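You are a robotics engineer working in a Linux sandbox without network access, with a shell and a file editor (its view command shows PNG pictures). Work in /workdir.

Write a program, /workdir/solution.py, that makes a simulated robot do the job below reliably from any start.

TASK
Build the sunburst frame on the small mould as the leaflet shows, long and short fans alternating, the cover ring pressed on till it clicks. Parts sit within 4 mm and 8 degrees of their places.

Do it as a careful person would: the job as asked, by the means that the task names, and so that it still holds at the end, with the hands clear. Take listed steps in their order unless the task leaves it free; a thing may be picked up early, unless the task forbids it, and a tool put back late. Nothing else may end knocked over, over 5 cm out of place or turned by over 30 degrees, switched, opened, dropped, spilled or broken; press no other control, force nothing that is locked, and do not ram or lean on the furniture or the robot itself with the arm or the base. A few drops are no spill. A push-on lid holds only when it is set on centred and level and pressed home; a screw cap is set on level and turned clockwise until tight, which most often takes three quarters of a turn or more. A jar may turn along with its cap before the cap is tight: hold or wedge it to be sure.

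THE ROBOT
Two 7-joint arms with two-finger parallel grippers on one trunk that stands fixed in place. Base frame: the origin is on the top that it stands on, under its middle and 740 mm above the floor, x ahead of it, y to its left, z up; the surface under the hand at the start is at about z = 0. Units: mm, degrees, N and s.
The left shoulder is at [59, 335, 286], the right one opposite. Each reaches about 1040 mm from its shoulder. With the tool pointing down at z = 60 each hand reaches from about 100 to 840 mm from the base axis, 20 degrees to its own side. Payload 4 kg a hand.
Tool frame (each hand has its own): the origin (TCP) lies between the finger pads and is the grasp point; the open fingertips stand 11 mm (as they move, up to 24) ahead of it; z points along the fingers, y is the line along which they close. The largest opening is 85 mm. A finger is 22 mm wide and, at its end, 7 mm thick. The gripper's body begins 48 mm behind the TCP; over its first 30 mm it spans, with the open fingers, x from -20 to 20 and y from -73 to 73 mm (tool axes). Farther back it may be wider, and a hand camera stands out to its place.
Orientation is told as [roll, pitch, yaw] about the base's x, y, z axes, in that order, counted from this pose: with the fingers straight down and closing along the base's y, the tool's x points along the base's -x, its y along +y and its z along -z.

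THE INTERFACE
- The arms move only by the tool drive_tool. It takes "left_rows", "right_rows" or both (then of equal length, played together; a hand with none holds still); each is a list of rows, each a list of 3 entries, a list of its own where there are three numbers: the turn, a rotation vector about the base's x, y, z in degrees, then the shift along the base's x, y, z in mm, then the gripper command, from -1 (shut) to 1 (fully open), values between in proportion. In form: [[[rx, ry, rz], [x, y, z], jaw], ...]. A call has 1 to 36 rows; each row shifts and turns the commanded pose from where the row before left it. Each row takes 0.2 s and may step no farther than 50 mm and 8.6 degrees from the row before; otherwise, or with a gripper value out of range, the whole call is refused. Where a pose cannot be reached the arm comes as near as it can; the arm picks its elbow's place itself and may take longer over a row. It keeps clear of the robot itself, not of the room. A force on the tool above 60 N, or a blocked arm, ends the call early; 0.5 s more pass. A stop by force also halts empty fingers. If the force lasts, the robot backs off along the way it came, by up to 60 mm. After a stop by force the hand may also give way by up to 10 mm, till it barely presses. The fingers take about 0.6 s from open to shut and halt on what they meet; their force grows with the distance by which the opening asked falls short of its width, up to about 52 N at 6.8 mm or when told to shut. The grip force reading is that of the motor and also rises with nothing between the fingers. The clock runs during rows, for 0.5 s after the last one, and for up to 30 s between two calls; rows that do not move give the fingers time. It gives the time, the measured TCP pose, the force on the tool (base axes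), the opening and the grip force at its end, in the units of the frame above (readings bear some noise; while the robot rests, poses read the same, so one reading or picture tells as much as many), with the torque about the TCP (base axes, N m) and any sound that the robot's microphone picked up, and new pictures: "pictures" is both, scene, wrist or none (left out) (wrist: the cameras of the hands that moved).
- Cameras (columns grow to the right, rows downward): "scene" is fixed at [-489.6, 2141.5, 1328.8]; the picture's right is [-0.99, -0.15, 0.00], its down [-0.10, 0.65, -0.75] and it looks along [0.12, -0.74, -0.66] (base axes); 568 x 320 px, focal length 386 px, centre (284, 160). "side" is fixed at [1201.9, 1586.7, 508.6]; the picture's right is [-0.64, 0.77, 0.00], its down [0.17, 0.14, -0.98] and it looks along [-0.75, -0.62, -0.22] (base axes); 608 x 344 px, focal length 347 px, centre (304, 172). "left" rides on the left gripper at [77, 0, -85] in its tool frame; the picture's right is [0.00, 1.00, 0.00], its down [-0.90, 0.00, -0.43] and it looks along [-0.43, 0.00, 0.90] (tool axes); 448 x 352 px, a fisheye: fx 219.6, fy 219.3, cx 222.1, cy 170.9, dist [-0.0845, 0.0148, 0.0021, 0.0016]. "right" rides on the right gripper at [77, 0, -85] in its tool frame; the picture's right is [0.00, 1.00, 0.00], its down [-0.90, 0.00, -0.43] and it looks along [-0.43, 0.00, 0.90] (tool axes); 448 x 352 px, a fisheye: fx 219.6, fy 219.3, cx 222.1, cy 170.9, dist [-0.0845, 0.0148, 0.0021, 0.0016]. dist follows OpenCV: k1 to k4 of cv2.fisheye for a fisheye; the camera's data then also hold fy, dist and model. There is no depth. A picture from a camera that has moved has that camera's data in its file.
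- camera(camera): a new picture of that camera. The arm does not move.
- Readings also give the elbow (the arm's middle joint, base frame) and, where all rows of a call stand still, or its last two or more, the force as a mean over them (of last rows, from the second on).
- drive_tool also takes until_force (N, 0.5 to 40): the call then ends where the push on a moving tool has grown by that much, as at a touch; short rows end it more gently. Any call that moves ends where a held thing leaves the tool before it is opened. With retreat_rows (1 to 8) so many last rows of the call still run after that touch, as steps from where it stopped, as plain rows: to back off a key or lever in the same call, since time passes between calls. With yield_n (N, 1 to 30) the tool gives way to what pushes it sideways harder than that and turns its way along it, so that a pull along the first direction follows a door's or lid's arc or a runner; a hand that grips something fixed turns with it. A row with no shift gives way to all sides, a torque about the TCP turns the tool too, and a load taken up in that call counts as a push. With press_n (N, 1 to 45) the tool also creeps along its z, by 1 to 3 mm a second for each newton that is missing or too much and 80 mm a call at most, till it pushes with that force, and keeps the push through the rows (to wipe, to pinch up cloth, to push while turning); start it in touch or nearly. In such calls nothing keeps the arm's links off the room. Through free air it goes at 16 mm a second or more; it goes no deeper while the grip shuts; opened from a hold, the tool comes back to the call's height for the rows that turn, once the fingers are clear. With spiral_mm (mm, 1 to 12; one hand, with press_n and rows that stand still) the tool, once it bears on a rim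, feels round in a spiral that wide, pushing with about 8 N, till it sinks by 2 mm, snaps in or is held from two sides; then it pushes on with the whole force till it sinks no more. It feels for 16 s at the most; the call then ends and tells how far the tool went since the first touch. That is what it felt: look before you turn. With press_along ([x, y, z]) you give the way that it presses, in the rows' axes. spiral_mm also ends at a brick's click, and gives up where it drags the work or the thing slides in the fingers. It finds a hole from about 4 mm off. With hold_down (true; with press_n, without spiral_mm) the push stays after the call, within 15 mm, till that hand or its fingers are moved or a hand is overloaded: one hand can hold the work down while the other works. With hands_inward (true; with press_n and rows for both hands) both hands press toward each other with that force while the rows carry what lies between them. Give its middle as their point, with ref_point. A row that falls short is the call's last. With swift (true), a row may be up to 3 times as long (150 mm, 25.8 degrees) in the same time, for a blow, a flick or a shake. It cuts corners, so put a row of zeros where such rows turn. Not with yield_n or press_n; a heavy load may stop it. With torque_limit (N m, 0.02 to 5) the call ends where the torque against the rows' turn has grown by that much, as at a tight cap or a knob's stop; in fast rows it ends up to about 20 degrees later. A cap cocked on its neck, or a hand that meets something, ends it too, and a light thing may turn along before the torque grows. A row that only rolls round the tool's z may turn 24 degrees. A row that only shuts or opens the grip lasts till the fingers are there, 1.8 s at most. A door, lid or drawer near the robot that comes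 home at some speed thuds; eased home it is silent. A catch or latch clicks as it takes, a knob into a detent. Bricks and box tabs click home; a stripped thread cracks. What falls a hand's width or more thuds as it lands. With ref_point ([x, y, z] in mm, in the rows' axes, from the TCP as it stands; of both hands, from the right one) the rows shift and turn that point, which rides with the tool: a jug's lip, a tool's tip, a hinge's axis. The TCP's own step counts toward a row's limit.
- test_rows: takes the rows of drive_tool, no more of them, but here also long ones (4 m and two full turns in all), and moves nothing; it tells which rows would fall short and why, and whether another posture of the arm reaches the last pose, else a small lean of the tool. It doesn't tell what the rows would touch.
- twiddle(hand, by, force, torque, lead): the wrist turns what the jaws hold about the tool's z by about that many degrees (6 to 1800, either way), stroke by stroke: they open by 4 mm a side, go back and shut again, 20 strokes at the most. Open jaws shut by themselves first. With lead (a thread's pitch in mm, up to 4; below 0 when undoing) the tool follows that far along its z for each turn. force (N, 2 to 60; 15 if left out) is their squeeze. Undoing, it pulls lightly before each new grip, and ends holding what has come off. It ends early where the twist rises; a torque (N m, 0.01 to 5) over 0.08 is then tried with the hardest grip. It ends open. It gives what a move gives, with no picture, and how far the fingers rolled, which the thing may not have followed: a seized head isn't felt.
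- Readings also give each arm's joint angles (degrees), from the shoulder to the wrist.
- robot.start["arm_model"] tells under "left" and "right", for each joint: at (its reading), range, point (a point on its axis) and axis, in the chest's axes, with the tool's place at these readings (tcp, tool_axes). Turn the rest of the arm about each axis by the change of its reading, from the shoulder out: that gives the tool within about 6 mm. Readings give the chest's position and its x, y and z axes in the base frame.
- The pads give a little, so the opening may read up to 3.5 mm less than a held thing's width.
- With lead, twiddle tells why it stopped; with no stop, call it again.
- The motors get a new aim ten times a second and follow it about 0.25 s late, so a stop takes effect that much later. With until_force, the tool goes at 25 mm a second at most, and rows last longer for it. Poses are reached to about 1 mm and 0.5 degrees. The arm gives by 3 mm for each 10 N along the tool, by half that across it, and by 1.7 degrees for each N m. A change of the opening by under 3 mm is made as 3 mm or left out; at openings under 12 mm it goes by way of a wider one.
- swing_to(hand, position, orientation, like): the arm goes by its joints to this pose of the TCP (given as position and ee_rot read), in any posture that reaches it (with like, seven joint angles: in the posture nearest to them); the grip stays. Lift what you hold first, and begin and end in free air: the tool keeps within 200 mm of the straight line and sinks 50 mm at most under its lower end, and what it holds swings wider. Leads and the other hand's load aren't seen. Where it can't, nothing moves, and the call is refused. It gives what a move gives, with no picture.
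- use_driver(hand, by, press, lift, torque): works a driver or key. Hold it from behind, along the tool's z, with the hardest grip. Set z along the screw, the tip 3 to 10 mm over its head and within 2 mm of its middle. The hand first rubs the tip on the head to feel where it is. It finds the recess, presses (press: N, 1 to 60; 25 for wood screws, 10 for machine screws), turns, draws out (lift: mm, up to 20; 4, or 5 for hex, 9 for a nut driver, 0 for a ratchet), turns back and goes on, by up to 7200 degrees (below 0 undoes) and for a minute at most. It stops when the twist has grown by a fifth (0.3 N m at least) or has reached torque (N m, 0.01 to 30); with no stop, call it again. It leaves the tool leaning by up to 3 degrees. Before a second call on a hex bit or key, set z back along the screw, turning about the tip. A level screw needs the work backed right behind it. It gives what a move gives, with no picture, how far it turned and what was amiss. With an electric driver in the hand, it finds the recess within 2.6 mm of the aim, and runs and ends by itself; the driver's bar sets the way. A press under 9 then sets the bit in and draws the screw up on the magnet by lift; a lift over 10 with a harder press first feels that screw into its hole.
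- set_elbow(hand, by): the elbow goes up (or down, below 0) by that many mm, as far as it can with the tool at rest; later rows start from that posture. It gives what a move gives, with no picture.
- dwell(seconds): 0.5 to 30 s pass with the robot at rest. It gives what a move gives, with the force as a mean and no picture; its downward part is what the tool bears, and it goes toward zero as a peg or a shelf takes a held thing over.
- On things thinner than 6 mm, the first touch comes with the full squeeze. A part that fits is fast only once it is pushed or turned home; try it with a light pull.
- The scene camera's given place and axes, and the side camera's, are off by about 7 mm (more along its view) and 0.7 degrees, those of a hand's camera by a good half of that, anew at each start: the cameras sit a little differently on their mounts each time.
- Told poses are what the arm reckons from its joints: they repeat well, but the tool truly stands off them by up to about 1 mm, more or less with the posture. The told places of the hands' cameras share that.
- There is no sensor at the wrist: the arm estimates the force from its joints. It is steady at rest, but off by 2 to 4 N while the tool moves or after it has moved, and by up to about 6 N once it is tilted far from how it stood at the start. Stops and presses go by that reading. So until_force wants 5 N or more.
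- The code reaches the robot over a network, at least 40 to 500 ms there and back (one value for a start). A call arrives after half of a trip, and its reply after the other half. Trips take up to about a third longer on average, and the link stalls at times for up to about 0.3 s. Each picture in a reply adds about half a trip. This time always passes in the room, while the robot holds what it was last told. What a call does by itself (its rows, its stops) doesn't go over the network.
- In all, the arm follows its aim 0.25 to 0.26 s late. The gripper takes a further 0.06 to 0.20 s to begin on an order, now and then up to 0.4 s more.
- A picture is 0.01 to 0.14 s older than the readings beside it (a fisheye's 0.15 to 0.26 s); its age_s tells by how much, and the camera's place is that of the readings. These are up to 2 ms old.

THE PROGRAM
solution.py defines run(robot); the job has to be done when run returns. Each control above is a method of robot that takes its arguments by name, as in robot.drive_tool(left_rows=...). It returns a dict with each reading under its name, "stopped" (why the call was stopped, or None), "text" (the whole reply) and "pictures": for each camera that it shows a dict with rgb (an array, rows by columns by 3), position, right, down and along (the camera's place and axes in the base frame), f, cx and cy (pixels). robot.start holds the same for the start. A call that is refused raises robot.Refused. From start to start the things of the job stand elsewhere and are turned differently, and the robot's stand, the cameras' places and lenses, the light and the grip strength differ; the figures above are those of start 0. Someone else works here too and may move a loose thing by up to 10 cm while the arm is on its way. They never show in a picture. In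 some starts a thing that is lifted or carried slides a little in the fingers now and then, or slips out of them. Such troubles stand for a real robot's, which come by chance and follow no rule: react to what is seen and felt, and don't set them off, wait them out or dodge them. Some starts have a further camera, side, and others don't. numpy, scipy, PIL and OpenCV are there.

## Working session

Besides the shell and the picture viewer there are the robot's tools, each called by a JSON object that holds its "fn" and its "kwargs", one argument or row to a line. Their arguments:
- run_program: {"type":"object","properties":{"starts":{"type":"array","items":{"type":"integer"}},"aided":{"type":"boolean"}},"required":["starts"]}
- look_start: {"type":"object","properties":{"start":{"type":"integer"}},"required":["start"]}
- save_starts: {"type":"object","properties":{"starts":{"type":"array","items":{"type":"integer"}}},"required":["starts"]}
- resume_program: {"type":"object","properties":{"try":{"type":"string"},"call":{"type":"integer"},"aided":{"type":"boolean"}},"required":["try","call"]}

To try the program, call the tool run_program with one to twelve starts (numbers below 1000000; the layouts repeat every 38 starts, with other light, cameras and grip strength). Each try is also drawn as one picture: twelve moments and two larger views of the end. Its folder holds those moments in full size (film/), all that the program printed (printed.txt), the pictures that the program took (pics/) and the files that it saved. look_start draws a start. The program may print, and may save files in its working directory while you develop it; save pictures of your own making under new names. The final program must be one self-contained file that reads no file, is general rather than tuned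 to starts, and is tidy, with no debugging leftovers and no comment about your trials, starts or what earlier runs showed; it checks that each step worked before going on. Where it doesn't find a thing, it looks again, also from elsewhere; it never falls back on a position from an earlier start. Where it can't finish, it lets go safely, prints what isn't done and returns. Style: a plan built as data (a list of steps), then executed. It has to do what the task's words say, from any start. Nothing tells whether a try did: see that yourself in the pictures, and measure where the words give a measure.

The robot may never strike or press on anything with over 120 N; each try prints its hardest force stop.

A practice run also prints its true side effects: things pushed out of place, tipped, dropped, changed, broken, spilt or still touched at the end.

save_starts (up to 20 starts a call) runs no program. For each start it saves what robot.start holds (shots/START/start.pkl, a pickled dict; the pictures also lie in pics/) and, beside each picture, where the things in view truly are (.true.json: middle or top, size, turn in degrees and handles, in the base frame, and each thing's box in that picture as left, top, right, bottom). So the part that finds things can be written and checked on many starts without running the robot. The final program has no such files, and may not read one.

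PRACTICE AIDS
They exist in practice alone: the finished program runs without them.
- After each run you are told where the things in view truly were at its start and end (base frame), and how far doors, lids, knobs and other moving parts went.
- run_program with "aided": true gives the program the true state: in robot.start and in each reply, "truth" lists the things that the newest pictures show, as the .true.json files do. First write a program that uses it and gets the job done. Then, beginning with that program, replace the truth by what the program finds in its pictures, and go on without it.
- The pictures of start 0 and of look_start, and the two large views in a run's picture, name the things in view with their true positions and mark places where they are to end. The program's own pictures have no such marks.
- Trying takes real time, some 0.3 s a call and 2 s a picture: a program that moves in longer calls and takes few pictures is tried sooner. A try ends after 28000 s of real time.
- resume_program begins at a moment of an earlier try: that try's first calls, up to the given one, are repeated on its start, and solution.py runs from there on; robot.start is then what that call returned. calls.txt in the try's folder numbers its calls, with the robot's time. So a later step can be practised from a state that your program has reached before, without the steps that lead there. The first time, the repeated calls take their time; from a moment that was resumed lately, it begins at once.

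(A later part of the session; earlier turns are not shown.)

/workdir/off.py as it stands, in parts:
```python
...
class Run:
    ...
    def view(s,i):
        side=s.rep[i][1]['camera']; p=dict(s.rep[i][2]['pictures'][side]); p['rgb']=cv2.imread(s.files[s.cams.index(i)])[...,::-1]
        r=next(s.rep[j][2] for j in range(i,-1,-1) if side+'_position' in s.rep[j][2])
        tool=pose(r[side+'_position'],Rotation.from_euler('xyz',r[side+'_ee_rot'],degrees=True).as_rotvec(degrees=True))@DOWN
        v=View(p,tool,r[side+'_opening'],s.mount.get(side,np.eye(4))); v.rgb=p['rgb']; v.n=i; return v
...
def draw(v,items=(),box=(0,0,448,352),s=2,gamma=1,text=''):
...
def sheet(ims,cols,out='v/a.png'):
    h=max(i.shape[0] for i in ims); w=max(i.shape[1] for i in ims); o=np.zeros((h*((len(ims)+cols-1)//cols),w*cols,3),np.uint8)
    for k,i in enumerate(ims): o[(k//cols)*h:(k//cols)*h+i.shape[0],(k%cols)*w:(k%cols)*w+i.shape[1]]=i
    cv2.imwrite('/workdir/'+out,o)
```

```bash
cd /workdir && sed -n 290,312p src/e_builder.py; cat dev_tail.py; cat rep.sh; sed -n 525,820p runs/021_start185/log.txt | cut -c1-220
```

```text
                nearby = norm(carry(grip, 23 * Z) - carry(old.grip, 23 * Z)) < (4 if kind.is_fan else 45)
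                cost += 2 * nearby + 0.4 * (old.arm is arm)
            if kind.is_fan:
                cost += norm(carry(grip, 23 * Z) - carry(kind.grips[0], 23 * Z)) / 20
                cost += sum(abs(norm(tool[:3, 3] - arm.shoulder) - 520) for tool in (take, put)) / 1000
            else:
                cost += sum(((arm.winding(tool) - 180) / 70) ** 2 - norm(tool[:2, 3]) / 150
                            + norm(tool[:3, 3] - arm.shoulder) / 300 for tool in (take, put))
                cost += max(0, 280 - apart(take, self.centre)) / 25
            costs[attempt] = cost
        return min(costs, key=costs.get, default=None)

    def track(self, view):
        """Measures the slotted ring anew, or the mould until the ring is on it. They may have been moved."""
        outline, starts = (RING if (RING, 0) in self.placed else MOULD).outline, [self.centre]
        if support(outline, self.centre, view) < 0.5:
            starts += [level(frame[:3, 3], yaw_of(self.centre))
                       for frame in spot(outline, [view], self.centre[:3, 3], 110, MOULD.rests, (), 1)]
        found = best_fit(outline, starts, view, (3, 3, 0, 0, 0, 2))
        if found.worth > 0.6:
            self.centre = found.frame

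    # ------------------------------------------------------------ handling


# ================================================================ practice recorder
import pickle as _pk, time as _tm, traceback as _tb, sys as _sy
_log = open('log.txt', 'w'); _replies = []
def L(*a): print(*a, file=_log, flush=True)
def _p(f): return f"[{f[0,3]:.1f} {f[1,3]:.1f} {f[2,3]:.1f} y{yaw_of(f):.1f} t{tilt_of(f):.1f}]"
class _Rec:
    def __init__(s, r):
        s.r, s.start, s.Refused, s.n = r, r.start, r.Refused, 0
        _replies.append(('start', {}, s._slim(r.start)))
    def _slim(s, rep):
        return {k: ({c: {a: b for a, b in p.items() if a != 'rgb'} for c, p in v.items()} if k == 'pictures' else v) for k, v in rep.items()}
    def __getattr__(s, name):
        def call(**kw):
            try: rep = getattr(s.r, name)(**kw); s.n += 1
            except s.Refused as e: L('  ** refused', name, e); raise
            _replies.append((name, kw, s._slim(rep)))
            if name == 'drive_tool':
                h = 'left' if 'left_rows' in kw else 'right'
                odd = {k: v for k, v in rep.items() if not k.startswith(('left', 'right', 'chest', 'stopped')) and k not in ('text', 'pictures', 'time', 'stopped', 'truth', 'taken')}
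                L(f"  #{s.n} t{rep['time']:.0f} {h[0]} n{len(kw[h + '_rows'])}", *[f'{k}={v}' for k, v in kw.items() if k not in ('pictures', h + '_rows')], rep[h + '_position'], rep[h + '_ee_rot'], 'Fz', rep[h + '_ft_force'][2], 'op', rep[h + '_opening'], (rep['stopped'] or '')[:95], odd or '')
            elif name == 'swing_to': h = kw['hand']; L(f"  #{s.n} t{rep['time']:.0f} swing {h}", rep[h + '_position'], rep[h + '_ee_rot'], rep[h + '_joint angles'], rep['stopped'])
            else: L(f"  #{s.n} {name}", kw)
            return rep
        return call
def _trace(cls, name):
    f = getattr(cls, name)
    def g(self, *a, **k):
        L(name, *[x.name if isinstance(x, Kind) else _p(x) if getattr(x, 'shape', 0) == (4, 4) else x for x in [y for x in a for y in ((x.kind, x.frame, x.grip, x.rack) if isinstance(x, Attempt) else (x,))] if not isinstance(x, (View, list))])
        try: return f(self, *a, **k)
        except (Setback, Unfinished) as e: L('  !!', name, repr(e)); raise
    setattr(cls, name, g)
for _n in ('find', 'take', 'put', 'survey', 'check', 'comb', 'lay_down', 'inspect', 'note_strays', 'press', 'lay_on_rack'):
    if hasattr(Builder, _n): _trace(Builder, _n)
_detect, _measure, _sits, _calibrate, _depth = Builder.detect, measure, Builder.sits, calibrate, [0]
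_names = {id(o): k.name for k in KINDS for o in (k.outline, k.in_hand, k.covered)}
def _d(self, kind, *a, **k):
    _depth[0] += 1; r = _detect(self, kind, *a, **k); _depth[0] -= 1
    L('   detect', kind.name, *[f'{s.worth:.2f}{_p(s.frame)}' for s in r if s.worth > .4]); return r
def measure(outline, frame, views, *a, **k):
    r = _measure(outline, frame, views, *a, **k)
    if not _depth[0]:
        d = inv(frame) @ r
        L('   measure', _sy._getframe(1).f_code.co_name, _names[id(outline)], _p(r), 'd', (carry(d, outline.middle) - outline.middle).round(1), turn_of(d).round(1), 'sup', *[f'{support(outline, r, v):.2f}' for v in views])
    return r
def _s(self, kind, slot, views):
    r = _sits(self, kind, slot, views)
    if not r: L('  !! not seated', kind.name, slot)
    return r
def calibrate(outline, frame, views):
    m, f = _calibrate(outline, frame, views)
    L('mount', _sy._getframe(1).f_locals['side'], m[:3, 3].round(2), turn_of(m).round(3), _p(f), *[f'{support(outline, f, v):.2f}' for v in views]); return m, f
_best = best_fit
def best_fit(outline, starts, view, slack):
    _depth[0] += 1; r = _best(outline, starts, view, slack); _depth[0] -= 1; d = inv(starts[0]) @ r.frame
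    L('   measure', _sy._getframe(1).f_code.co_name.replace('size_up', 'far'), _names[id(outline)], _p(r.frame), 'd', (carry(d, outline.middle) - outline.middle).round(1), turn_of(d).round(1), 'sup', f'{r.worth:.2f}'); return r
_rep = Setback.__init__
def _si(self, *a): L('  ** setback', *a); Exception.__init__(self, *a)
Setback.__init__ = _si
Builder.detect, Builder.sits = _d, _s
_run = run
def run(robot):
    t = _tm.time()
    try: _run(_Rec(robot))
    except Exception: L(_tb.format_exc()); print(_tb.format_exc()[-600:])
    finally: _pk.dump(_replies, open('replies.pkl', 'wb')); L('real', t, _tm.time() - t)
#!/bin/sh
# rep.sh N : setbacks of a batch
for d in /workdir/runs/$(printf %03d $1)_*; do printf "== %s: " $(basename $d); grep '\*\* ' $d/log.txt | sed 's/  \*\* //; s/setback //; s/stopped in row.*hand): //; s/; the commanded.*//; s/ y-*[0-9.]* t[0-9.]*\]/]/; s/\.[0-9]//g; s/the //g; s/ fan//' | grep -v '^dropped' | tr '\n' ';' | cut -c1-${2:-900}; echo; done
  #332 t565 l n11 until_force=6 [529.5, -36.5, 82.1] [0.1, -0.3, 22.9] Fz -1.1 op 11.6  
  #333 t566 l n2 [529.5, -36.4, 82.0] [0.1, -0.3, 22.9] Fz -1.0 op 18.7  
  #334 t568 l n4 [529.6, -37.0, 102.4] [0.1, -0.2, 22.9] Fz 0.8 op 18.7  
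check short fan 13
  #335 t569 l n2 [529.7, -36.3, 127.7] [0.1, -0.3, 22.9] Fz 0.8 op 18.7  
  #336 t570 l n4 [532.1, -35.3, 161.7] [0.3, 0.1, 22.9] Fz 0.0 op 60.5  
  #337 camera {'camera': 'left'}
   measure track slotted ring [453.6 -68.6 57.0 y90.3 t0.0] d [-0.1 -0.3  0. ] [0.  0.  0.9] sup 0.94
   measure sits short fan [494.0 -50.2 68.4 y22.1 t0.0] d [-0.9  0.7  0.4] [ 0.   0.  -0.8] sup 0.77
find short fan 15
  #338 t572 l n6 [531.4, -35.3, 360.2] [0.1, 0.2, 22.8] Fz -0.4 op 60.5  
  #339 t577 swing left [394.5, 547.4, 359.6] [0.0, 0.1, -179.9] [-31.3, 11.7, 2.5, 83.5, -0.5, 84.8, 33.6] None
  #340 t584 r n29 [281.7, 323.2, 125.6] [0.3, -0.1, 98.8] Fz -0.2 op 24.5  
  #341 camera {'camera': 'right'}
   detect short fan 0.70[296.7 263.6 7.4 y99.2 t0.0] 0.44[357.6 178.7 22.2 y179.8 t0.0]
   measure far short fan [296.6 264.0 6.8 y99.3 t0.0] d [ 1.9  3.3 -3.2] [0.  0.  0.3] sup 0.69
  #342 t586 r n4 [321.4, 308.1, 125.8] [0.3, -0.1, 98.7] Fz 0.0 op 24.5  
  #343 camera {'camera': 'right'}
  #344 t587 r n4 [280.9, 321.4, 125.2] [0.3, -0.1, 98.8] Fz -1.5 op 24.5  
  #345 camera {'camera': 'right'}
   detect short fan 0.73[296.7 263.3 4.6 y99.3 t6.8]
  #346 t592 r n5 [292.7, 289.0, 60.9] [0.1, -2.7, 99.3] Fz -0.6 op 19.7  
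  #347 camera {'camera': 'right'}
   measure find short fan [296.5 263.7 3.8 y99.3 t7.1] d [ 0.4  0.  -1. ] [ 0.4  0.2 -0. ] sup 0.74 0.81 0.74 0.74
take short fan [296.5 263.7 3.8 y99.3 t7.1] [26.5 0.0 15.2 y180.0 t0.0] 2
  #348 t593 r n2 [292.9, 288.9, 58.5] [0.1, -2.6, 99.3] Fz 0.4 op 19.7  
  #349 t595 r n9 until_force=8 [292.8, 289.0, 32.9] [0.1, -2.5, 99.3] Fz -0.7 op 19.0 stopped in row 9 (right hand): the force on the tool changed by as much as was asked; the comma 
  #350 t597 r n3 [293.3, 281.0, 58.1] [-0.3, -2.5, 99.3] Fz -1.1 op 19.7  
  #351 t599 r n9 until_force=8 [293.9, 280.2, 32.7] [-0.3, -2.4, 99.3] Fz -0.3 op 19.0 stopped in row 9 (right hand): the force on the tool changed by as much as was asked; the comma 
  #352 t600 r n3 [294.4, 271.6, 57.4] [0.1, -2.5, 99.3] Fz 0.4 op 19.7  
  #353 t603 r n9 until_force=8 [294.7, 272.2, 32.9] [0.1, -2.5, 99.3] Fz 2.3 op 19.0 stopped in row 9 (right hand): the force on the tool changed by as much as was asked; the comma 
  #354 t604 r n3 [297.0, 262.8, 57.2] [0.1, -2.6, 99.3] Fz -1.8 op 19.7  
  #355 t606 r n9 until_force=8 [296.7, 262.9, 40.0] [0.0, -2.4, 99.3] Fz 1.2 op 19.0 stopped in row 7 (right hand): the force on the tool changed by as much as was asked; the comma 
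  #356 t608 r n6 until_force=10 [275.6, 259.6, 40.4] [0.0, -2.5, 99.3] Fz -1.8 op 19.7  
  ** setback the fingers did not get around the short fan
  !! take Setback('the fingers did not get around the short fan')
  #357 t609 r n2 [275.7, 259.6, 40.1] [0.1, -2.5, 99.3] Fz -1.8 op 19.7  
  #358 t610 r n4 [275.3, 259.6, 60.6] [0.1, -2.5, 99.3] Fz -1.4 op 19.7  
comb short fan 15 [272.09950992 278.98054256  46.28721658]
  #359 t613 r n9 [274.1, 232.2, 361.1] [0.0, -2.6, 99.3] Fz -1.2 op 19.7  
  #360 t623 swing right [391.8, -555.0, 360.1] [0.0, -0.2, 179.8] [-32.8, 12.1, 1.8, 83.0, -0.2, 85.1, 34.4] None
  #361 t626 l n13 [353.4, 328.6, 200.3] [0.0, 0.0, -179.9] Fz -0.2 op 85.3  
  #362 camera {'camera': 'left'}
  #363 t628 l n6 [330.9, 214.6, 200.3] [0.0, 0.0, -180.0] Fz 0.6 op 85.3  
  #364 camera {'camera': 'left'}
  #365 t630 l n4 [340.9, 242.7, 199.4] [0.0, 0.0, -179.9] Fz -1.3 op 85.3  
  #366 camera {'camera': 'left'}
   measure sits short fan [470.4 -27.6 68.5 y67.3 t0.0] d [-1.  -0.5  0.5] [ 0.   0.  -0.5] sup 0.00 0.13 0.16
  !! not seated short fan 15
note_strays short fan [272.09950992 278.98054256  46.28721658]
   detect short fan 0.82[298.1 266.7 7.8 y99.8 t7.7] 0.46[372.3 319.8 14.7 y178.5 t8.7]
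find short fan 15
  #367 t637 l n6 [397.2, 224.8, 360.0] [0.0, 0.0, -179.9] Fz 0.8 op 85.3  
  #368 t641 swing left [394.8, 547.6, 360.2] [0.4, 0.0, 179.9] [-30.4, 11.9, 3.9, 83.2, -1.1, 85.1, 34.4] None
  #369 t648 r n30 [291.2, 346.0, 124.7] [-0.2, -5.7, 100.0] Fz -0.3 op 24.5  
  #370 camera {'camera': 'right'}
   detect short fan 0.74[297.0 265.6 4.6 y99.2 t0.0]
   measure far short fan [297.2 265.7 7.8 y99.4 t7.5] d [-0.8  0.8  0.4] [-0.  -0.8 -0.4] sup 0.73
  #371 t650 r n5 [330.3, 331.9, 125.3] [-0.2, -5.7, 100.0] Fz -0.3 op 24.5  
  #372 camera {'camera': 'right'}
  #373 t651 r n4 [293.8, 343.7, 126.6] [0.0, -5.9, 100.0] Fz 0.0 op 24.5  
  #374 camera {'camera': 'right'}
   detect short fan 0.74[297.1 264.4 7.9 y99.5 t4.1]
  #375 t656 r n6 [292.9, 292.9, 61.0] [0.1, -6.8, 99.5] Fz -1.1 op 19.7  
  #376 camera {'camera': 'right'}
   measure find short fan [296.4 264.8 6.0 y99.1 t4.9] d [ 0.5  0.2 -1.7] [ 0.8 -0.4 -0.4] sup 0.67 0.76 0.73 0.76
take short fan [296.4 264.8 6.0 y99.1 t4.9] [28.8 0.0 16.5 y180.0 t8.0] 2
  #377 t657 r n2 [292.2, 293.7, 59.3] [0.3, -7.3, 99.0] Fz -0.7 op 19.7  
  #378 t659 r n9 until_force=8 [291.5, 293.4, 33.7] [0.3, -7.3, 99.0] Fz 2.2 op 19.0 stopped in row 9 (right hand): the force on the tool changed by as much as was asked; the comma 
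  #379 t660 r n3 [293.5, 283.6, 59.6] [-0.3, -7.6, 99.0] Fz 0.4 op 19.7  
  #380 t663 r n9 until_force=8 [293.7, 284.6, 33.7] [-0.3, -7.5, 99.1] Fz 1.2 op 19.0 stopped in row 9 (right hand): the force on the tool changed by as much as was asked; the comma 
  #381 t664 r n3 [294.0, 275.8, 59.5] [0.0, -7.7, 99.0] Fz 2.0 op 19.7  
  #382 t667 r n9 until_force=8 [294.7, 275.0, 33.7] [0.0, -7.6, 99.0] Fz 0.1 op 19.0 stopped in row 9 (right hand): the force on the tool changed by as much as was asked; the comma 
  #383 t668 r n3 [296.5, 268.4, 59.4] [0.1, -7.4, 99.4] Fz -1.4 op 19.7  
  #384 t670 r n9 until_force=8 [296.1, 267.7, 33.6] [0.1, -7.3, 99.4] Fz 1.1 op 19.0 stopped in row 9 (right hand): the force on the tool changed by as much as was asked; the comma 
  #385 t672 r n6 until_force=10 [317.9, 271.6, 33.7] [0.2, -7.3, 99.4] Fz 1.5 op 19.0  
  ** setback the fingers did not get around the short fan
  !! take Setback('the fingers did not get around the short fan')
  #386 t673 r n2 [318.0, 271.7, 33.7] [0.1, -7.3, 99.4] Fz 0.5 op 19.7  
  #387 t675 r n4 [317.5, 271.6, 54.1] [0.1, -7.4, 99.4] Fz -2.4 op 19.7  
comb short fan 15 [314.76497835 287.92185716  37.4642628 ]
  #388 t677 r n9 [304.9, 245.1, 360.3] [0.1, -7.4, 99.4] Fz -1.3 op 19.7  
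  #389 t687 swing right [392.0, -555.0, 359.9] [0.0, -0.3, 180.0] [-33.1, 12.3, 1.4, 82.8, -0.1, 85.3, 34.5] None
  #390 t690 l n13 [352.9, 337.9, 199.9] [0.0, -0.1, -179.9] Fz -0.1 op 85.3  
  #391 camera {'camera': 'left'}
  #392 t692 l n6 [339.4, 237.7, 199.9] [0.0, -0.1, -179.9] Fz 2.0 op 85.3  
  #393 camera {'camera': 'left'}
  #394 t694 l n4 [348.2, 271.2, 200.1] [0.1, -0.1, -179.9] Fz 0.6 op 85.3  
  #395 camera {'camera': 'left'}
   measure sits short fan [469.9 -27.0 68.0 y67.0 t0.0] d [-0.6  0.   0. ] [ 0.   0.  -0.8] sup 0.00 0.22 0.27
  !! not seated short fan 15
note_strays short fan [314.76497835 287.92185716  37.4642628 ]
   detect short fan 0.91[294.9 265.9 4.4 y96.8 t9.5]
find short fan 15
  #396 t704 l n16 [286.9, 326.4, 129.0] [0.0, -16.4, 96.9] Fz 0.7 op 24.5  
  #397 camera {'camera': 'left'}
   detect short fan 0.75[295.7 264.8 6.2 y97.6 t0.0] 0.52[404.7 324.1 3.0 y179.3 t0.0] 0.48[422.4 321.9 7.5 y179.2 t0.0] 0.51[426.0 324.0 3.5 y179.4 t0.0]
   measure far short fan [295.5 265.8 4.2 y97.4 t9.9] d [-0.2 -0.1  0.1] [ 0.4 -0.3  0.7] sup 0.81
  #398 t706 l n5 [347.3, 333.3, 129.0] [0.0, -16.4, 96.9] Fz -0.1 op 24.5  
  #399 camera {'camera': 'left'}
  #400 t708 l n6 [252.2, 306.6, 129.6] [-0.1, -16.4, 96.9] Fz 1.0 op 24.5  
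  #401 camera {'camera': 'left'}
   detect short fan 0.83[295.6 265.6 6.2 y97.4 t10.4]
  #402 t712 l n6 [291.0, 296.9, 62.4] [-0.1, -15.9, 97.4] Fz 1.3 op 19.0  
  #403 camera {'camera': 'left'}
   measure find short fan [295.5 265.7 6.2 y97.5 t12.0] d [0.1 0.1 0. ] [1.6 0.  0. ] sup 0.80 0.91 0.73 0.78
take short fan [295.5 265.7 6.2 y97.5 t12.0] [31.1 0.0 17.3 y180.0 t16.0] 4
  #404 t713 l n2 [291.0, 296.5, 59.8] [-0.1, -15.9, 97.4] Fz 0.3 op 19.0  
  #405 t716 l n9 until_force=8 [291.8, 296.6, 35.2] [-0.2, -15.8, 97.4] Fz 2.6 op 19.0 stopped in row 9 (left hand): the force on the tool changed by as much as was asked; the comman 
  #406 t717 l n3 [292.4, 288.0, 60.0] [0.3, -16.1, 97.2] Fz -0.5 op 19.0  
  #407 t719 l n9 until_force=8 [292.4, 288.1, 35.4] [0.4, -16.1, 97.2] Fz 1.1 op 19.0 stopped in row 9 (left hand): the force on the tool changed by as much as was asked; the comman 
  #408 t720 l n3 [293.5, 278.3, 60.3] [-0.4, -15.7, 97.9] Fz 1.4 op 19.0  
  #409 t723 l n9 until_force=8 [294.0, 278.9, 35.2] [-0.4, -15.7, 97.9] Fz 2.1 op 19.0 stopped in row 9 (left hand): the force on the tool changed by as much as was asked; the comman 
  #410 t724 l n3 [294.4, 270.0, 60.4] [0.2, -16.1, 97.2] Fz 1.7 op 19.0  
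  #411 t726 l n9 until_force=8 [294.3, 271.0, 35.3] [0.2, -16.1, 97.2] Fz 1.4 op 19.0 stopped in row 9 (left hand): the force on the tool changed by as much as was asked; the comman 
  #412 t728 l n6 until_force=10 [273.7, 266.7, 37.1] [-0.1, -15.9, 97.3] Fz 5.3 op 19.7  
  ** setback the fingers did not get around the short fan
  !! take Setback('the fingers did not get around the short fan')
  #413 t729 l n2 [273.6, 266.6, 37.1] [0.0, -16.0, 97.3] Fz 5.6 op 19.7  
  #414 t730 l n4 [272.6, 267.6, 55.0] [0.2, -16.1, 97.3] Fz -0.4 op 19.0  
comb short fan 15 [270.69737113 281.88682627  37.73426255]
  #415 t734 l n18 [352.9, 332.9, 199.7] [0.0, 0.0, -180.0] Fz -0.5 op 85.3  
  #416 camera {'camera': 'left'}
  #417 t736 l n6 [331.2, 215.8, 200.6] [0.0, 0.0, 180.0] Fz 0.2 op 85.3  
  #418 camera {'camera': 'left'}
  #419 t738 l n4 [342.0, 246.1, 200.3] [0.0, 0.0, 180.0] Fz 0.0 op 85.3  
  #420 camera {'camera': 'left'}
   measure sits short fan [470.5 -27.3 68.1 y67.8 t0.0] d [-0.6 -0.1  0.1] [ 0.  0. -0.] sup 0.00 0.10 0.22
  !! not seated short fan 15
note_strays short fan [270.69737113 281.88682627  37.73426255]
   detect short fan 0.82[295.9 267.3 6.2 y96.1 t7.1]
find short fan 15
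  #421 t750 l n25 [466.0, 268.9, 137.4] [-0.2, 0.2, 9.4] Fz 0.5 op 24.5  
  #422 camera {'camera': 'left'}
   detect short fan 0.79[297.8 265.0 10.2 y95.1 t0.0] 0.42[589.8 174.8 7.7 y-179.4 t0.0] 0.42[590.1 174.5 7.3 y-179.4 t0.0] 0.50[370.6 176.8 7.5 y-177.0 t0.0]
   measure far short fan [386.4 260.1 9.9 y0.4 t0.0] d [ 14.3  -2.2 -12.4] [ 0.   0.  -9.1] sup 0.17
  #423 t753 l n7 [466.0, 269.1, 360.0] [-0.3, 0.1, 9.4] Fz -0.1 op 24.5  
  #424 t759 swing left [395.1, 547.2, 359.9] [0.0, -0.1, 179.9] [-32.5, 11.9, 0.7, 83.3, -0.1, 85.0, 33.3] None
  #425 t763 r n15 [355.0, -397.5, 126.2] [0.1, -0.1, -124.9] Fz -0.6 op 24.5  
  #426 camera {'camera': 'right'}
   detect short fan
   measure far short fan [410.0 -319.6 11.5 y-125.1 t0.0] d [-0. -0.  0.] [0. 0. 0.] sup 0.00
  #427 t770 r n27 [436.9, -314.0, 121.9] [-0.1, 0.0, 41.8] Fz 0.1 op 24.5  
  #428 camera {'camera': 'right'}
   detect short fan
   measure far short fan [365.2 -377.0 7.1 y41.7 t0.0] d [ 0. -0.  0.] [ 0.  0. -0.] sup 0.00
  #429 t772 r n7 [436.8, -314.1, 360.8] [-0.2, 0.0, 41.8] Fz -1.2 op 24.5  
  #430 t781 swing right [391.5, -555.1, 359.9] [0.0, -0.1, 179.9] [-31.2, 12.0, 4.1, 83.1, -0.8, 85.1, 35.1] None
  #431 t786 l n20 [628.9, 211.0, 138.8] [-0.2, 0.1, -86.4] Fz 1.1 op 24.5  
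  #432 camera {'camera': 'left'}
   detect short fan 0.46[648.1 174.3 7.0 y-179.6 t0.0] 0.55[467.9 172.9 3.6 y-0.4 t0.0] 0.46[530.6 174.2 6.2 y-0.5 t0.0]
   measure far short fan [622.9 307.1 23.9 y-86.5 t0.0] d [0. 0. 0.] [ 0.  0. -0.] sup 0.00
  #433 t789 l n7 [627.9, 211.6, 360.1] [-0.1, 0.1, -86.4] Fz -0.9 op 24.5  
  #434 t796 swing left [394.6, 547.6, 360.2] [-0.1, 0.0, 180.0] [-30.2, 11.6, 3.9, 83.5, -0.7, 84.8, 34.0] None
  #435 t799 r n14 [379.6, -336.1, 137.2] [0.0, 0.1, -169.7] Fz 0.8 op 24.5  
  #436 camera {'camera': 'right'}
   detect short fan 0.41[306.1 -494.2 22.4 y89.2 t0.0]
   measure far short fan [473.6 -319.7 22.2 y-169.7 t0.0] d [0. 0. 0.] [0. 0. 0.] sup 0.00
  #437 t805 r n20 [276.0, 318.5, 120.0] [0.1, 1.0, 96.2] Fz -0.9 op 24.5  
  #438 camera {'camera': 'right'}
   detect short fan 0.78[295.1 263.7 8.3 y96.0 t0.0]
   measure far short fan [295.1 265.0 6.2 y96.0 t6.8] d [-2.2  1.   0.4] [-0.2 -0.7 -0. ] sup 0.76
  #439 t807 r n4 [319.1, 303.5, 119.7] [0.1, 1.0, 96.2] Fz -0.3 op 24.5  
  #440 camera {'camera': 'right'}
  #441 t808 r n4 [273.7, 319.9, 119.4] [0.0, 1.1, 96.1] Fz -2.2 op 24.5  
  #442 camera {'camera': 'right'}
   detect short fan 0.73[295.6 263.0 4.2 y96.3 t5.8]
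  #443 t813 r n5 [292.7, 293.4, 60.5] [0.2, -3.6, 96.1] Fz -0.6 op 19.7  
  #444 camera {'camera': 'right'}
   measure find short fan [295.6 263.3 3.6 y96.3 t6.2] d [ 0.2 -0.  -0.6] [0.6 0.  0.1] sup 0.73 0.81 0.67 0.71
take short fan [295.6 263.3 3.6 y96.3 t6.2] [32.0 0.0 15.2 y180.0 t0.0] 2
  #445 t814 r n2 [292.4, 294.4, 58.5] [0.2, -3.6, 96.5] Fz -0.3 op 19.7  
  #446 t817 r n9 until_force=8 [292.5, 294.2, 32.8] [-0.1, -3.7, 96.4] Fz -0.1 op 19.0 stopped in row 9 (right hand): the force on the tool changed by as much as was asked; the comma 
  #447 t818 r n3 [292.9, 284.6, 57.8] [0.0, -3.7, 96.4] Fz -2.0 op 19.7  
  #448 t820 r n9 until_force=8 [292.6, 285.3, 33.1] [0.0, -3.7, 96.4] Fz 3.1 op 19.0 stopped in row 9 (right hand): the force on the tool changed by as much as was asked; the comma 
  #449 t821 r n3 [294.0, 276.0, 58.0] [0.0, -3.7, 96.4] Fz -1.4 op 19.7  
  #450 t824 r n9 until_force=8 [294.4, 275.3, 33.0] [0.0, -3.7, 96.4] Fz 2.2 op 19.0 stopped in row 9 (right hand): the force on the tool changed by as much as was asked; the comma 
  #451 t825 r n3 [295.3, 268.6, 57.7] [0.0, -3.6, 96.0] Fz 1.1 op 19.0  
  #452 t828 r n9 until_force=8 [295.5, 268.6, 32.8] [-0.1, -3.6, 96.0] Fz 0.2 op 19.7 stopped in row 9 (right hand): the force on the tool changed by as much as was asked; the comma 
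  #453 t829 r n6 until_force=10 [317.4, 271.0, 32.8] [0.0, -3.6, 96.0] Fz -1.7 op 19.0  
  ** setback the fingers did not get around the short fan
  !! take Setback('the fingers did not get around the short fan')
  #454 t830 r n2 [316.4, 271.4, 33.0] [0.0, -3.6, 96.0] Fz -1.6 op 19.7  
  #455 t832 r n4 [316.9, 271.0, 53.2] [0.0, -3.6, 96.0] Fz 0.2 op 19.7  
comb short fan 15 [315.39217546 285.34599221  38.92157892]
  #456 t834 r n9 [298.4, 229.4, 360.1] [0.0, -3.6, 96.0] Fz 1.0 op 19.7  
  #457 t844 swing right [391.8, -555.0, 360.3] [0.1, 0.1, 179.8] [-31.5, 11.9, 3.5, 83.2, -0.7, 84.8, 34.8] None
  #458 t848 l n13 [353.1, 336.0, 200.0] [-0.1, 0.0, -180.0] Fz 0.7 op 84.7  
  #459 camera {'camera': 'left'}
  #460 t850 l n6 [340.5, 235.3, 199.9] [-0.1, 0.0, 179.9] Fz -1.1 op 84.7  
  #461 camera {'camera': 'left'}
  #462 t851 l n4 [347.4, 268.5, 200.1] [0.0, 0.0, 180.0] Fz 0.9 op 84.7  
  #463 camera {'camera': 'left'}
   measure sits short fan [469.7 -28.0 68.5 y67.2 t0.0] d [-1.5 -0.1  0.5] [ 0.   0.  -0.6] sup 0.00 0.21 0.21
  !! not seated short fan 15
note_strays short fan [315.39217546 285.34599221  38.92157892]
   detect short fan 0.87[291.9 267.4 4.1 y94.8 t11.0] 0.41[283.5 317.9 -2.5 y-65.7 t31.4]
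find short fan 15
  #464 t861 l n18 [286.6, 329.1, 128.2] [0.2, -16.1, 95.0] Fz 1.8 op 24.5  
  #465 camera {'camera': 'left'}
   detect short fan 0.84[293.3 265.7 6.7 y95.5 t0.0] 0.46[404.8 322.0 5.7 y178.9 t0.0] 0.44[420.5 321.7 6.9 y179.1 t0.0] 0.44[459.9 322.8 5.4 y179.5 t0.0]
   measure far short fan [293.1 266.8 4.6 y95.4 t11.1] d [-0.7 -0.9  0.7] [-0.2 -0.7  0.5] sup 0.85
  #466 t864 l n5 [347.2, 333.5, 128.5] [0.2, -16.0, 95.0] Fz 2.0 op 24.5  
  #467 camera {'camera': 'left'}
  #468 t866 l n6 [257.2, 308.3, 128.4] [0.1, -16.1, 94.6] Fz 0.7 op 24.5  
  #469 camera {'camera': 'left'}
   detect short fan 0.86[293.2 265.9 5.8 y95.3 t11.8]
  #470 t870 l n5 [290.4, 296.4, 62.3] [-0.2, -16.7, 95.1] Fz 1.0 op 19.0  
  #471 camera {'camera': 'left'}
   measure find short fan [293.2 265.9 5.7 y95.4 t12.9] d [-0.  0. -0.] [-1.1 -0.1 -0. ] sup 0.85 0.90 0.76 0.90
take short fan [293.2 265.9 5.7 y95.4 t12.9] [31.1 0.0 17.3 y180.0 t16.0] 4
  #472 t871 l n2 [290.7, 296.8, 60.5] [-0.3, -16.7, 95.7] Fz 1.3 op 19.0  
  #473 t873 l n9 until_force=8 [290.7, 296.3, 35.2] [-0.3, -16.7, 95.6] Fz 0.6 op 19.0 stopped in row 9 (left hand): the force on the tool changed by as much as was asked; the comman 
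  #474 t874 l n3 [291.0, 287.7, 60.3] [0.3, -17.0, 94.9] Fz 2.3 op 19.0  
  #475 t877 l n9 until_force=8 [290.9, 288.2, 35.5] [0.2, -17.0, 94.9] Fz 1.7 op 19.0 stopped in row 9 (left hand): the force on the tool changed by as much as was asked; the comman 
  #476 t878 l n3 [292.1, 278.5, 59.4] [0.1, -17.0, 95.5] Fz 1.2 op 19.0  
  #477 t880 l n9 until_force=8 [292.1, 278.2, 35.2] [0.1, -17.0, 95.5] Fz 0.6 op 19.0 stopped in row 9 (left hand): the force on the tool changed by as much as was asked; the comman 
  #478 t882 l n3 [292.5, 270.7, 60.1] [0.1, -17.0, 95.5] Fz 0.9 op 19.0  
  #479 t884 l n9 until_force=8 [292.3, 271.5, 35.3] [0.1, -17.0, 95.5] Fz 3.2 op 19.0 stopped in row 8 (left hand): the force on the tool changed by as much as was asked; the comman 
  #480 t886 l n6 until_force=10 [270.5, 269.9, 35.8] [0.1, -17.0, 95.5] Fz 0.8 op 19.0  
  ** setback the fingers did not get around the short fan
  !! take Setback('the fingers did not get around the short fan')
  #481 t887 l n2 [270.8, 269.8, 35.7] [0.1, -17.0, 95.5] Fz 0.9 op 19.0  
  #482 t888 l n4 [270.2, 269.4, 55.6] [0.0, -16.9, 95.4] Fz -0.1 op 19.0  
comb short fan 15 [268.82107989 283.98745105  38.53705938]
  #483 t892 l n19 [353.8, 335.5, 199.2] [-0.2, 0.2, 180.0] Fz -0.1 op 84.7  
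  #484 camera {'camera': 'left'}
  #485 t894 l n6 [332.1, 217.4, 200.1] [-0.2, 0.2, 179.9] Fz 1.3 op 84.7  
  #486 camera {'camera': 'left'}
  #487 t896 l n4 [342.4, 249.2, 200.0] [-0.1, 0.2, 179.9] Fz 0.4 op 84.7  
  #488 camera {'camera': 'left'}
   measure sits short fan [469.9 -28.7 68.9 y67.1 t0.0] d [-2.2 -0.6  0.9] [ 0.   0.  -0.7] sup 0.00 0.19 0.13
  !! not seated short fan 15
note_strays short fan [268.82107989 283.98745105  38.53705938]
   detect short fan 0.92[276.1 268.4 5.7 y85.5 t6.2] 0.41[401.8 319.1 8.6 y178.3 t0.0]
find short fan 15
survey short fan (380, 280, 0)
  #489 t903 l n9 [404.9, 330.3, 310.4] [0.1, -0.1, 179.9] Fz 0.4 op 84.7  
  #490 camera {'camera': 'left'}
  #491 t905 l n6 [405.5, 230.1, 309.7] [0.1, -0.1, 179.9] Fz -0.1 op 84.7  
  #492 camera {'camera': 'left'}
  #493 t907 l n4 [398.5, 267.7, 310.1] [0.1, -0.1, 179.9] Fz -0.8 op 84.7  
  #494 camera {'camera': 'left'}
   detect cover ring
   detect long fan 0.49[350.7 -31.1 26.0 y-109.2 t0.0] 0.53[547.3 -27.2 24.7 y-71.8 t0.0] 0.54[550.1 -39.5 10.6 y-71.6 t0.0]
   detect short fan 0.74[274.2 268.6 2.2 y84.8 t0.0] 0.43[361.7 178.2 15.0 y177.4 t0.0] 0.50[369.0 319.4 12.9 y-178.0 t0.0] 0.58[324.4 -114.6 68.5 y16.8 t0.0] 0.45[464.6 -5.9 80.4 y94.6 t0.0] 0.49[540.0 19.9 37.6 y153.0 
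  #495 t919 l n16 [456.2, 89.1, 195.5] [0.1, -0.1, 94.7] Fz 0.2 op 24.5  
  #496 camera {'camera': 'left'}
   detect short fan
   measure far short fan [463.5 -7.9 80.3 y94.6 t0.0] d [-1.9  1.3 -0.2] [ 0.  0. -0.] sup 0.04
  #497 t923 l n13 [415.2, -86.2, 183.2] [0.1, 0.1, 16.9] Fz 0.2 op 24.5  
  #498 camera {'camera': 'left'}
   detect short fan
   measure far short fan [323.9 -113.0 68.2 y16.6 t0.0] d [-0.   1.5 -0.4] [ 0.   0.  -0.2] sup 0.45
  #499 t928 l n20 [454.2, 63.3, 152.3] [0.0, -0.2, 152.8] Fz 0.6 op 24.5  
  #500 camera {'camera': 'left'}
   detect short fan 0.44[368.4 20.7 5.8 y21.5 t0.0]
   measure far short fan [537.5 19.0 33.5 y151.1 t0.0] d [ 1.8  0.5 -4. ] [ 0.   0.  -1.9] sup 0.14
  #501 t932 l n11 [287.1, 315.0, 128.2] [0.1, 0.2, -177.9] Fz -1.2 op 24.5  
  #502 camera {'camera': 'left'}
   detect short fan 0.88[275.9 268.5 3.2 y85.6 t0.0]
   measure far short fan [369.2 317.0 13.7 y-179.9 t0.0] d [-0.2  0.9  0.8] [ 0.  0. -2.] sup 0.27
  #503 t934 l n7 [265.6, 182.2, 130.4] [-0.1, 0.2, 177.4] Fz -0.9 op 24.5  
  #504 camera {'camera': 'left'}
   detect short fan 0.85[280.6 258.6 18.4 y85.7 t0.0] 0.41[405.3 314.9 22.0 y-173.5 t0.0]
   measure far short fan [360.0 180.2 15.3 y179.2 t0.0] d [ 1.8 -0.5  0.2] [0.  0.  1.8] sup 0.26
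  #505 t939 l n17 [284.4, 302.5, 144.0] [-0.2, -24.0, 85.9] Fz 0.9 op 24.5  
  #506 camera {'camera': 'left'}
   detect short fan 0.87[276.5 265.1 7.8 y85.8 t0.0] 0.46[405.4 325.0 4.6 y179.6 t0.0] 0.49[427.5 324.8 5.0 y179.7 t0.0] 0.41[366.1 314.2 20.7 y179.1 t0.0]
   measure far short fan [276.5 265.3 7.6 y85.7 t0.0] d [  6.3   4.6 -10.8] [0. 0. 0.] sup 0.87
  #507 t941 l n5 [344.0, 298.2, 143.5] [-0.2, -24.0, 85.9] Fz 1.3 op 24.5  
  #508 camera {'camera': 'left'}
  #509 t943 l n6 [234.9, 297.2, 143.9] [0.1, -24.3, 85.6] Fz 0.5 op 24.5  
  #510 camera {'camera': 'left'}
   detect short fan 0.85[276.7 267.7 5.5 y85.5 t7.5] 0.44[366.1 323.6 6.5 y179.0 t0.0]
  #511 t947 l n7 [278.1, 284.6, 62.1] [0.1, -23.9, 85.3] Fz 1.3 op 19.0  
  #512 camera {'camera': 'left'}
   measure find short fan [276.7 267.4 5.3 y85.6 t8.7] d [-0.3 -0.   0.2] [-1.2 -0.4 -0. ] sup 0.83 0.92 0.73 0.95
take short fan [276.7 267.4 5.3 y85.6 t8.7] [17.1 0.0 17.6 y180.0 t24.0] 4
  #513 t949 l n2 [278.2, 284.0, 60.4] [-0.1, -24.5, 85.4] Fz 2.3 op 19.0  
  #514 t951 l n9 until_force=8 [277.9, 284.1, 27.4] [-0.1, -24.6, 85.4] Fz 0.7 op 19.0  
  #515 t952 l n2 [278.0, 284.2, 27.5] [-0.1, -24.5, 85.9] Fz 1.1 op 11.9  
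  #516 t954 l n4 [278.6, 284.3, 39.2] [-0.1, -24.5, 85.9] Fz 0.3 op 11.9  
lay_on_rack short fan 4 [24.6 0.0 13.2 y-179.7 t24.0]
lay_down short fan [500.9 266.9 43.9 y-89.9 t24.0]
  #517 t957 l n15 [500.6, 266.1, 73.4] [0.0, -24.1, 90.2] Fz 0.0 op 11.9  
  #518 t960 l n10 until_force=6 [501.1, 266.1, 43.9] [0.0, -24.3, 90.3] Fz 0.3 op 11.6 stopped in row 10 (left hand): the force on the tool changed by as much as was asked; the comma 
  #519 t961 l n2 [501.1, 266.1, 43.9] [0.0, -24.3, 89.8] Fz 1.0 op 18.4  
  #520 t963 l n4 [500.7, 266.8, 64.0] [0.0, -24.3, 89.8] Fz 1.3 op 18.4  
find short fan 15
  #521 t965 l n7 [501.3, 345.4, 137.1] [-0.1, 0.3, 89.7] Fz -1.2 op 23.5  
  #522 camera {'camera': 'left'}
   detect short fan 0.96[501.4 250.5 20.0 y90.3 t0.0] 0.60[650.4 176.3 8.2 y-179.5 t0.0] 0.55[329.2 176.5 7.8 y-0.8 t0.0]
   measure far short fan [501.4 250.6 19.9 y90.3 t0.0] d [ 0.7 -0.  -2. ] [0.  0.  0.6] sup 0.96
  #523 t967 l n6 [500.4, 287.6, 70.1] [-0.1, 0.4, 90.4] Fz 1.5 op 23.5  
  #524 camera {'camera': 'left'}
```

```bash
cd /workdir && ls runs/021_start185 runs/021_start185/pics | head -30; ls runs/021_start185/pics | tail -80 | head -60; cat off.py
```

```text
runs/021_start185:
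calls.txt
film
film.png
log.txt
pics
printed.txt
replies.pkl
solution.py

runs/021_start185/pics:
000_left.json
000_left.png
000_right.json
000_right.png
000_scene.json
000_scene.png
000_side.json
000_side.png
008_left.json
008_left.png
011_left.json
011_left.png
013_left.json
013_left.png
016_left.json
016_left.png
018_left.json
018_left.png
021_left.json
491_right.json
491_right.png
494_right.json
494_right.png
509_left.json
509_left.png
511_left.json
511_left.png
513_left.json
513_left.png
516_left.json
516_left.png
518_left.json
518_left.png
520_left.json
520_left.png
522_left.json
522_left.png
535_left.json
535_left.png
537_left.json
537_left.png
539_left.json
539_left.png
541_left.json
541_left.png
543_left.json
543_left.png
545_left.json
545_left.png
548_left.json
548_left.png
550_left.json
550_left.png
552_left.json
552_left.png
554_left.json
554_left.png
556_left.json
556_left.png
558_left.json
558_left.png
560_left.json
560_left.png
562_left.json
562_left.png
564_left.json
564_left.png
575_left.json
575_left.png
577_left.json
577_left.png
583_left.json
583_left.png
590_left.json
590_left.png
592_left.json
592_left.png
594_left.json
594_left.png
import glob,pickle,re,sys,os
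exec(''.join(open(f).read() for f in sorted(glob.glob('/workdir/src/[a-z]_*.py'))))
class Run:
    def __init__(s,n,st='*'):
        s.dir=sorted(glob.glob(f'/workdir/runs/{n:03d}_start{st}'))[0]; s.rep=pickle.load(open(s.dir+'/replies.pkl','rb')); s.log=open(s.dir+'/log.txt').read().split('\n')
        s.mount={}
        for l in open(s.dir+'/printed.txt').read().split('\n')+s.log:
            m=re.match(r'(?:mount )?(left|right) \[(.*?)\] \[(.*?)\]',l)
            if m: s.mount[m[1]]=pose(*[np.array(m[i].split(),float) for i in(2,3)])
        s.pics={int(os.path.basename(f).split('_')[0]):f for f in glob.glob(s.dir+'/pics/*.png')}
        s.cams=[i for i,r in enumerate(s.rep) if r[0]=='camera']; s.files=[s.pics[k] for k in sorted(s.pics) if k>0]
    def view(s,i):
        side=s.rep[i][1]['camera']; p=dict(s.rep[i][2]['pictures'][side]); p['rgb']=cv2.imread(s.files[s.cams.index(i)])[...,::-1]
        r=next(s.rep[j][2] for j in range(i,-1,-1) if side+'_position' in s.rep[j][2])
        tool=pose(r[side+'_position'],Rotation.from_euler('xyz',r[side+'_ee_rot'],degrees=True).as_rotvec(degrees=True))@DOWN
        v=View(p,tool,r[side+'_opening'],s.mount.get(side,np.eye(4))); v.rgb=p['rgb']; v.n=i; return v
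    def measures(s,who,name=''):
        out=[];cam=None
        for l in s.log:
            m=re.match(r'  #(\d+) camera',l)
            if m: cam=int(m[1])
            m=re.match(r'   measure (\w+) ([a-z ]+) \[(\S+) (\S+) (\S+) y(\S+) t',l)
            if m and m[1]==who and name in m[2]: out.append((cam,next(k for k in KINDS if k.name==m[2]),level([float(m[i]) for i in(3,4,5)],float(m[6]))))
        return out
def draw(v,items=(),box=(0,0,448,352),s=2,gamma=1,text=''):
    x0,y0,x1,y1=box; im=(255*(v.rgb/255.)**gamma).astype(np.uint8)
    im=cv2.resize(np.ascontiguousarray(im[y0:y1,x0:x1,::-1]),None,fx=s,fy=s,interpolation=cv2.INTER_CUBIC)
    for o,f in items:
        pts,_,seen=v.silhouette(o,f); e=v.edges(o,f,2.0); 
        for i,q in zip(e.expected,v.project(carry(f,pts[seen]))):
            ok=i in e.borne_out
            cv2.circle(im,tuple(np.rint((q-[x0,y0]+.5)*s-.5).astype(int).tolist()),1,(0,255,0) if ok else (255,0,255),-1)
    cv2.putText(im,f'{v.n} {text}',(3,12),0,.4,(0,255,255),1); return im
def sheet(ims,cols,out='v/a.png'):
    h=max(i.shape[0] for i in ims); w=max(i.shape[1] for i in ims); o=np.zeros((h*((len(ims)+cols-1)//cols),w*cols,3),np.uint8)
    for k,i in enumerate(ims): o[(k//cols)*h:(k//cols)*h+i.shape[0],(k%cols)*w:(k%cols)*w+i.shape[1]]=i
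    cv2.imwrite('/workdir/'+out,o)
```

```bash
cd /workdir && cat > t31.py <<'E'
from off import *
r=Run(21,185)
ims=[draw(r.view(i),s=1.5,gamma=.8) for i in (341,347,362,391,397,403)]
sheet(ims,3)
E
python3 t31.py
```

```text
(no output)
```

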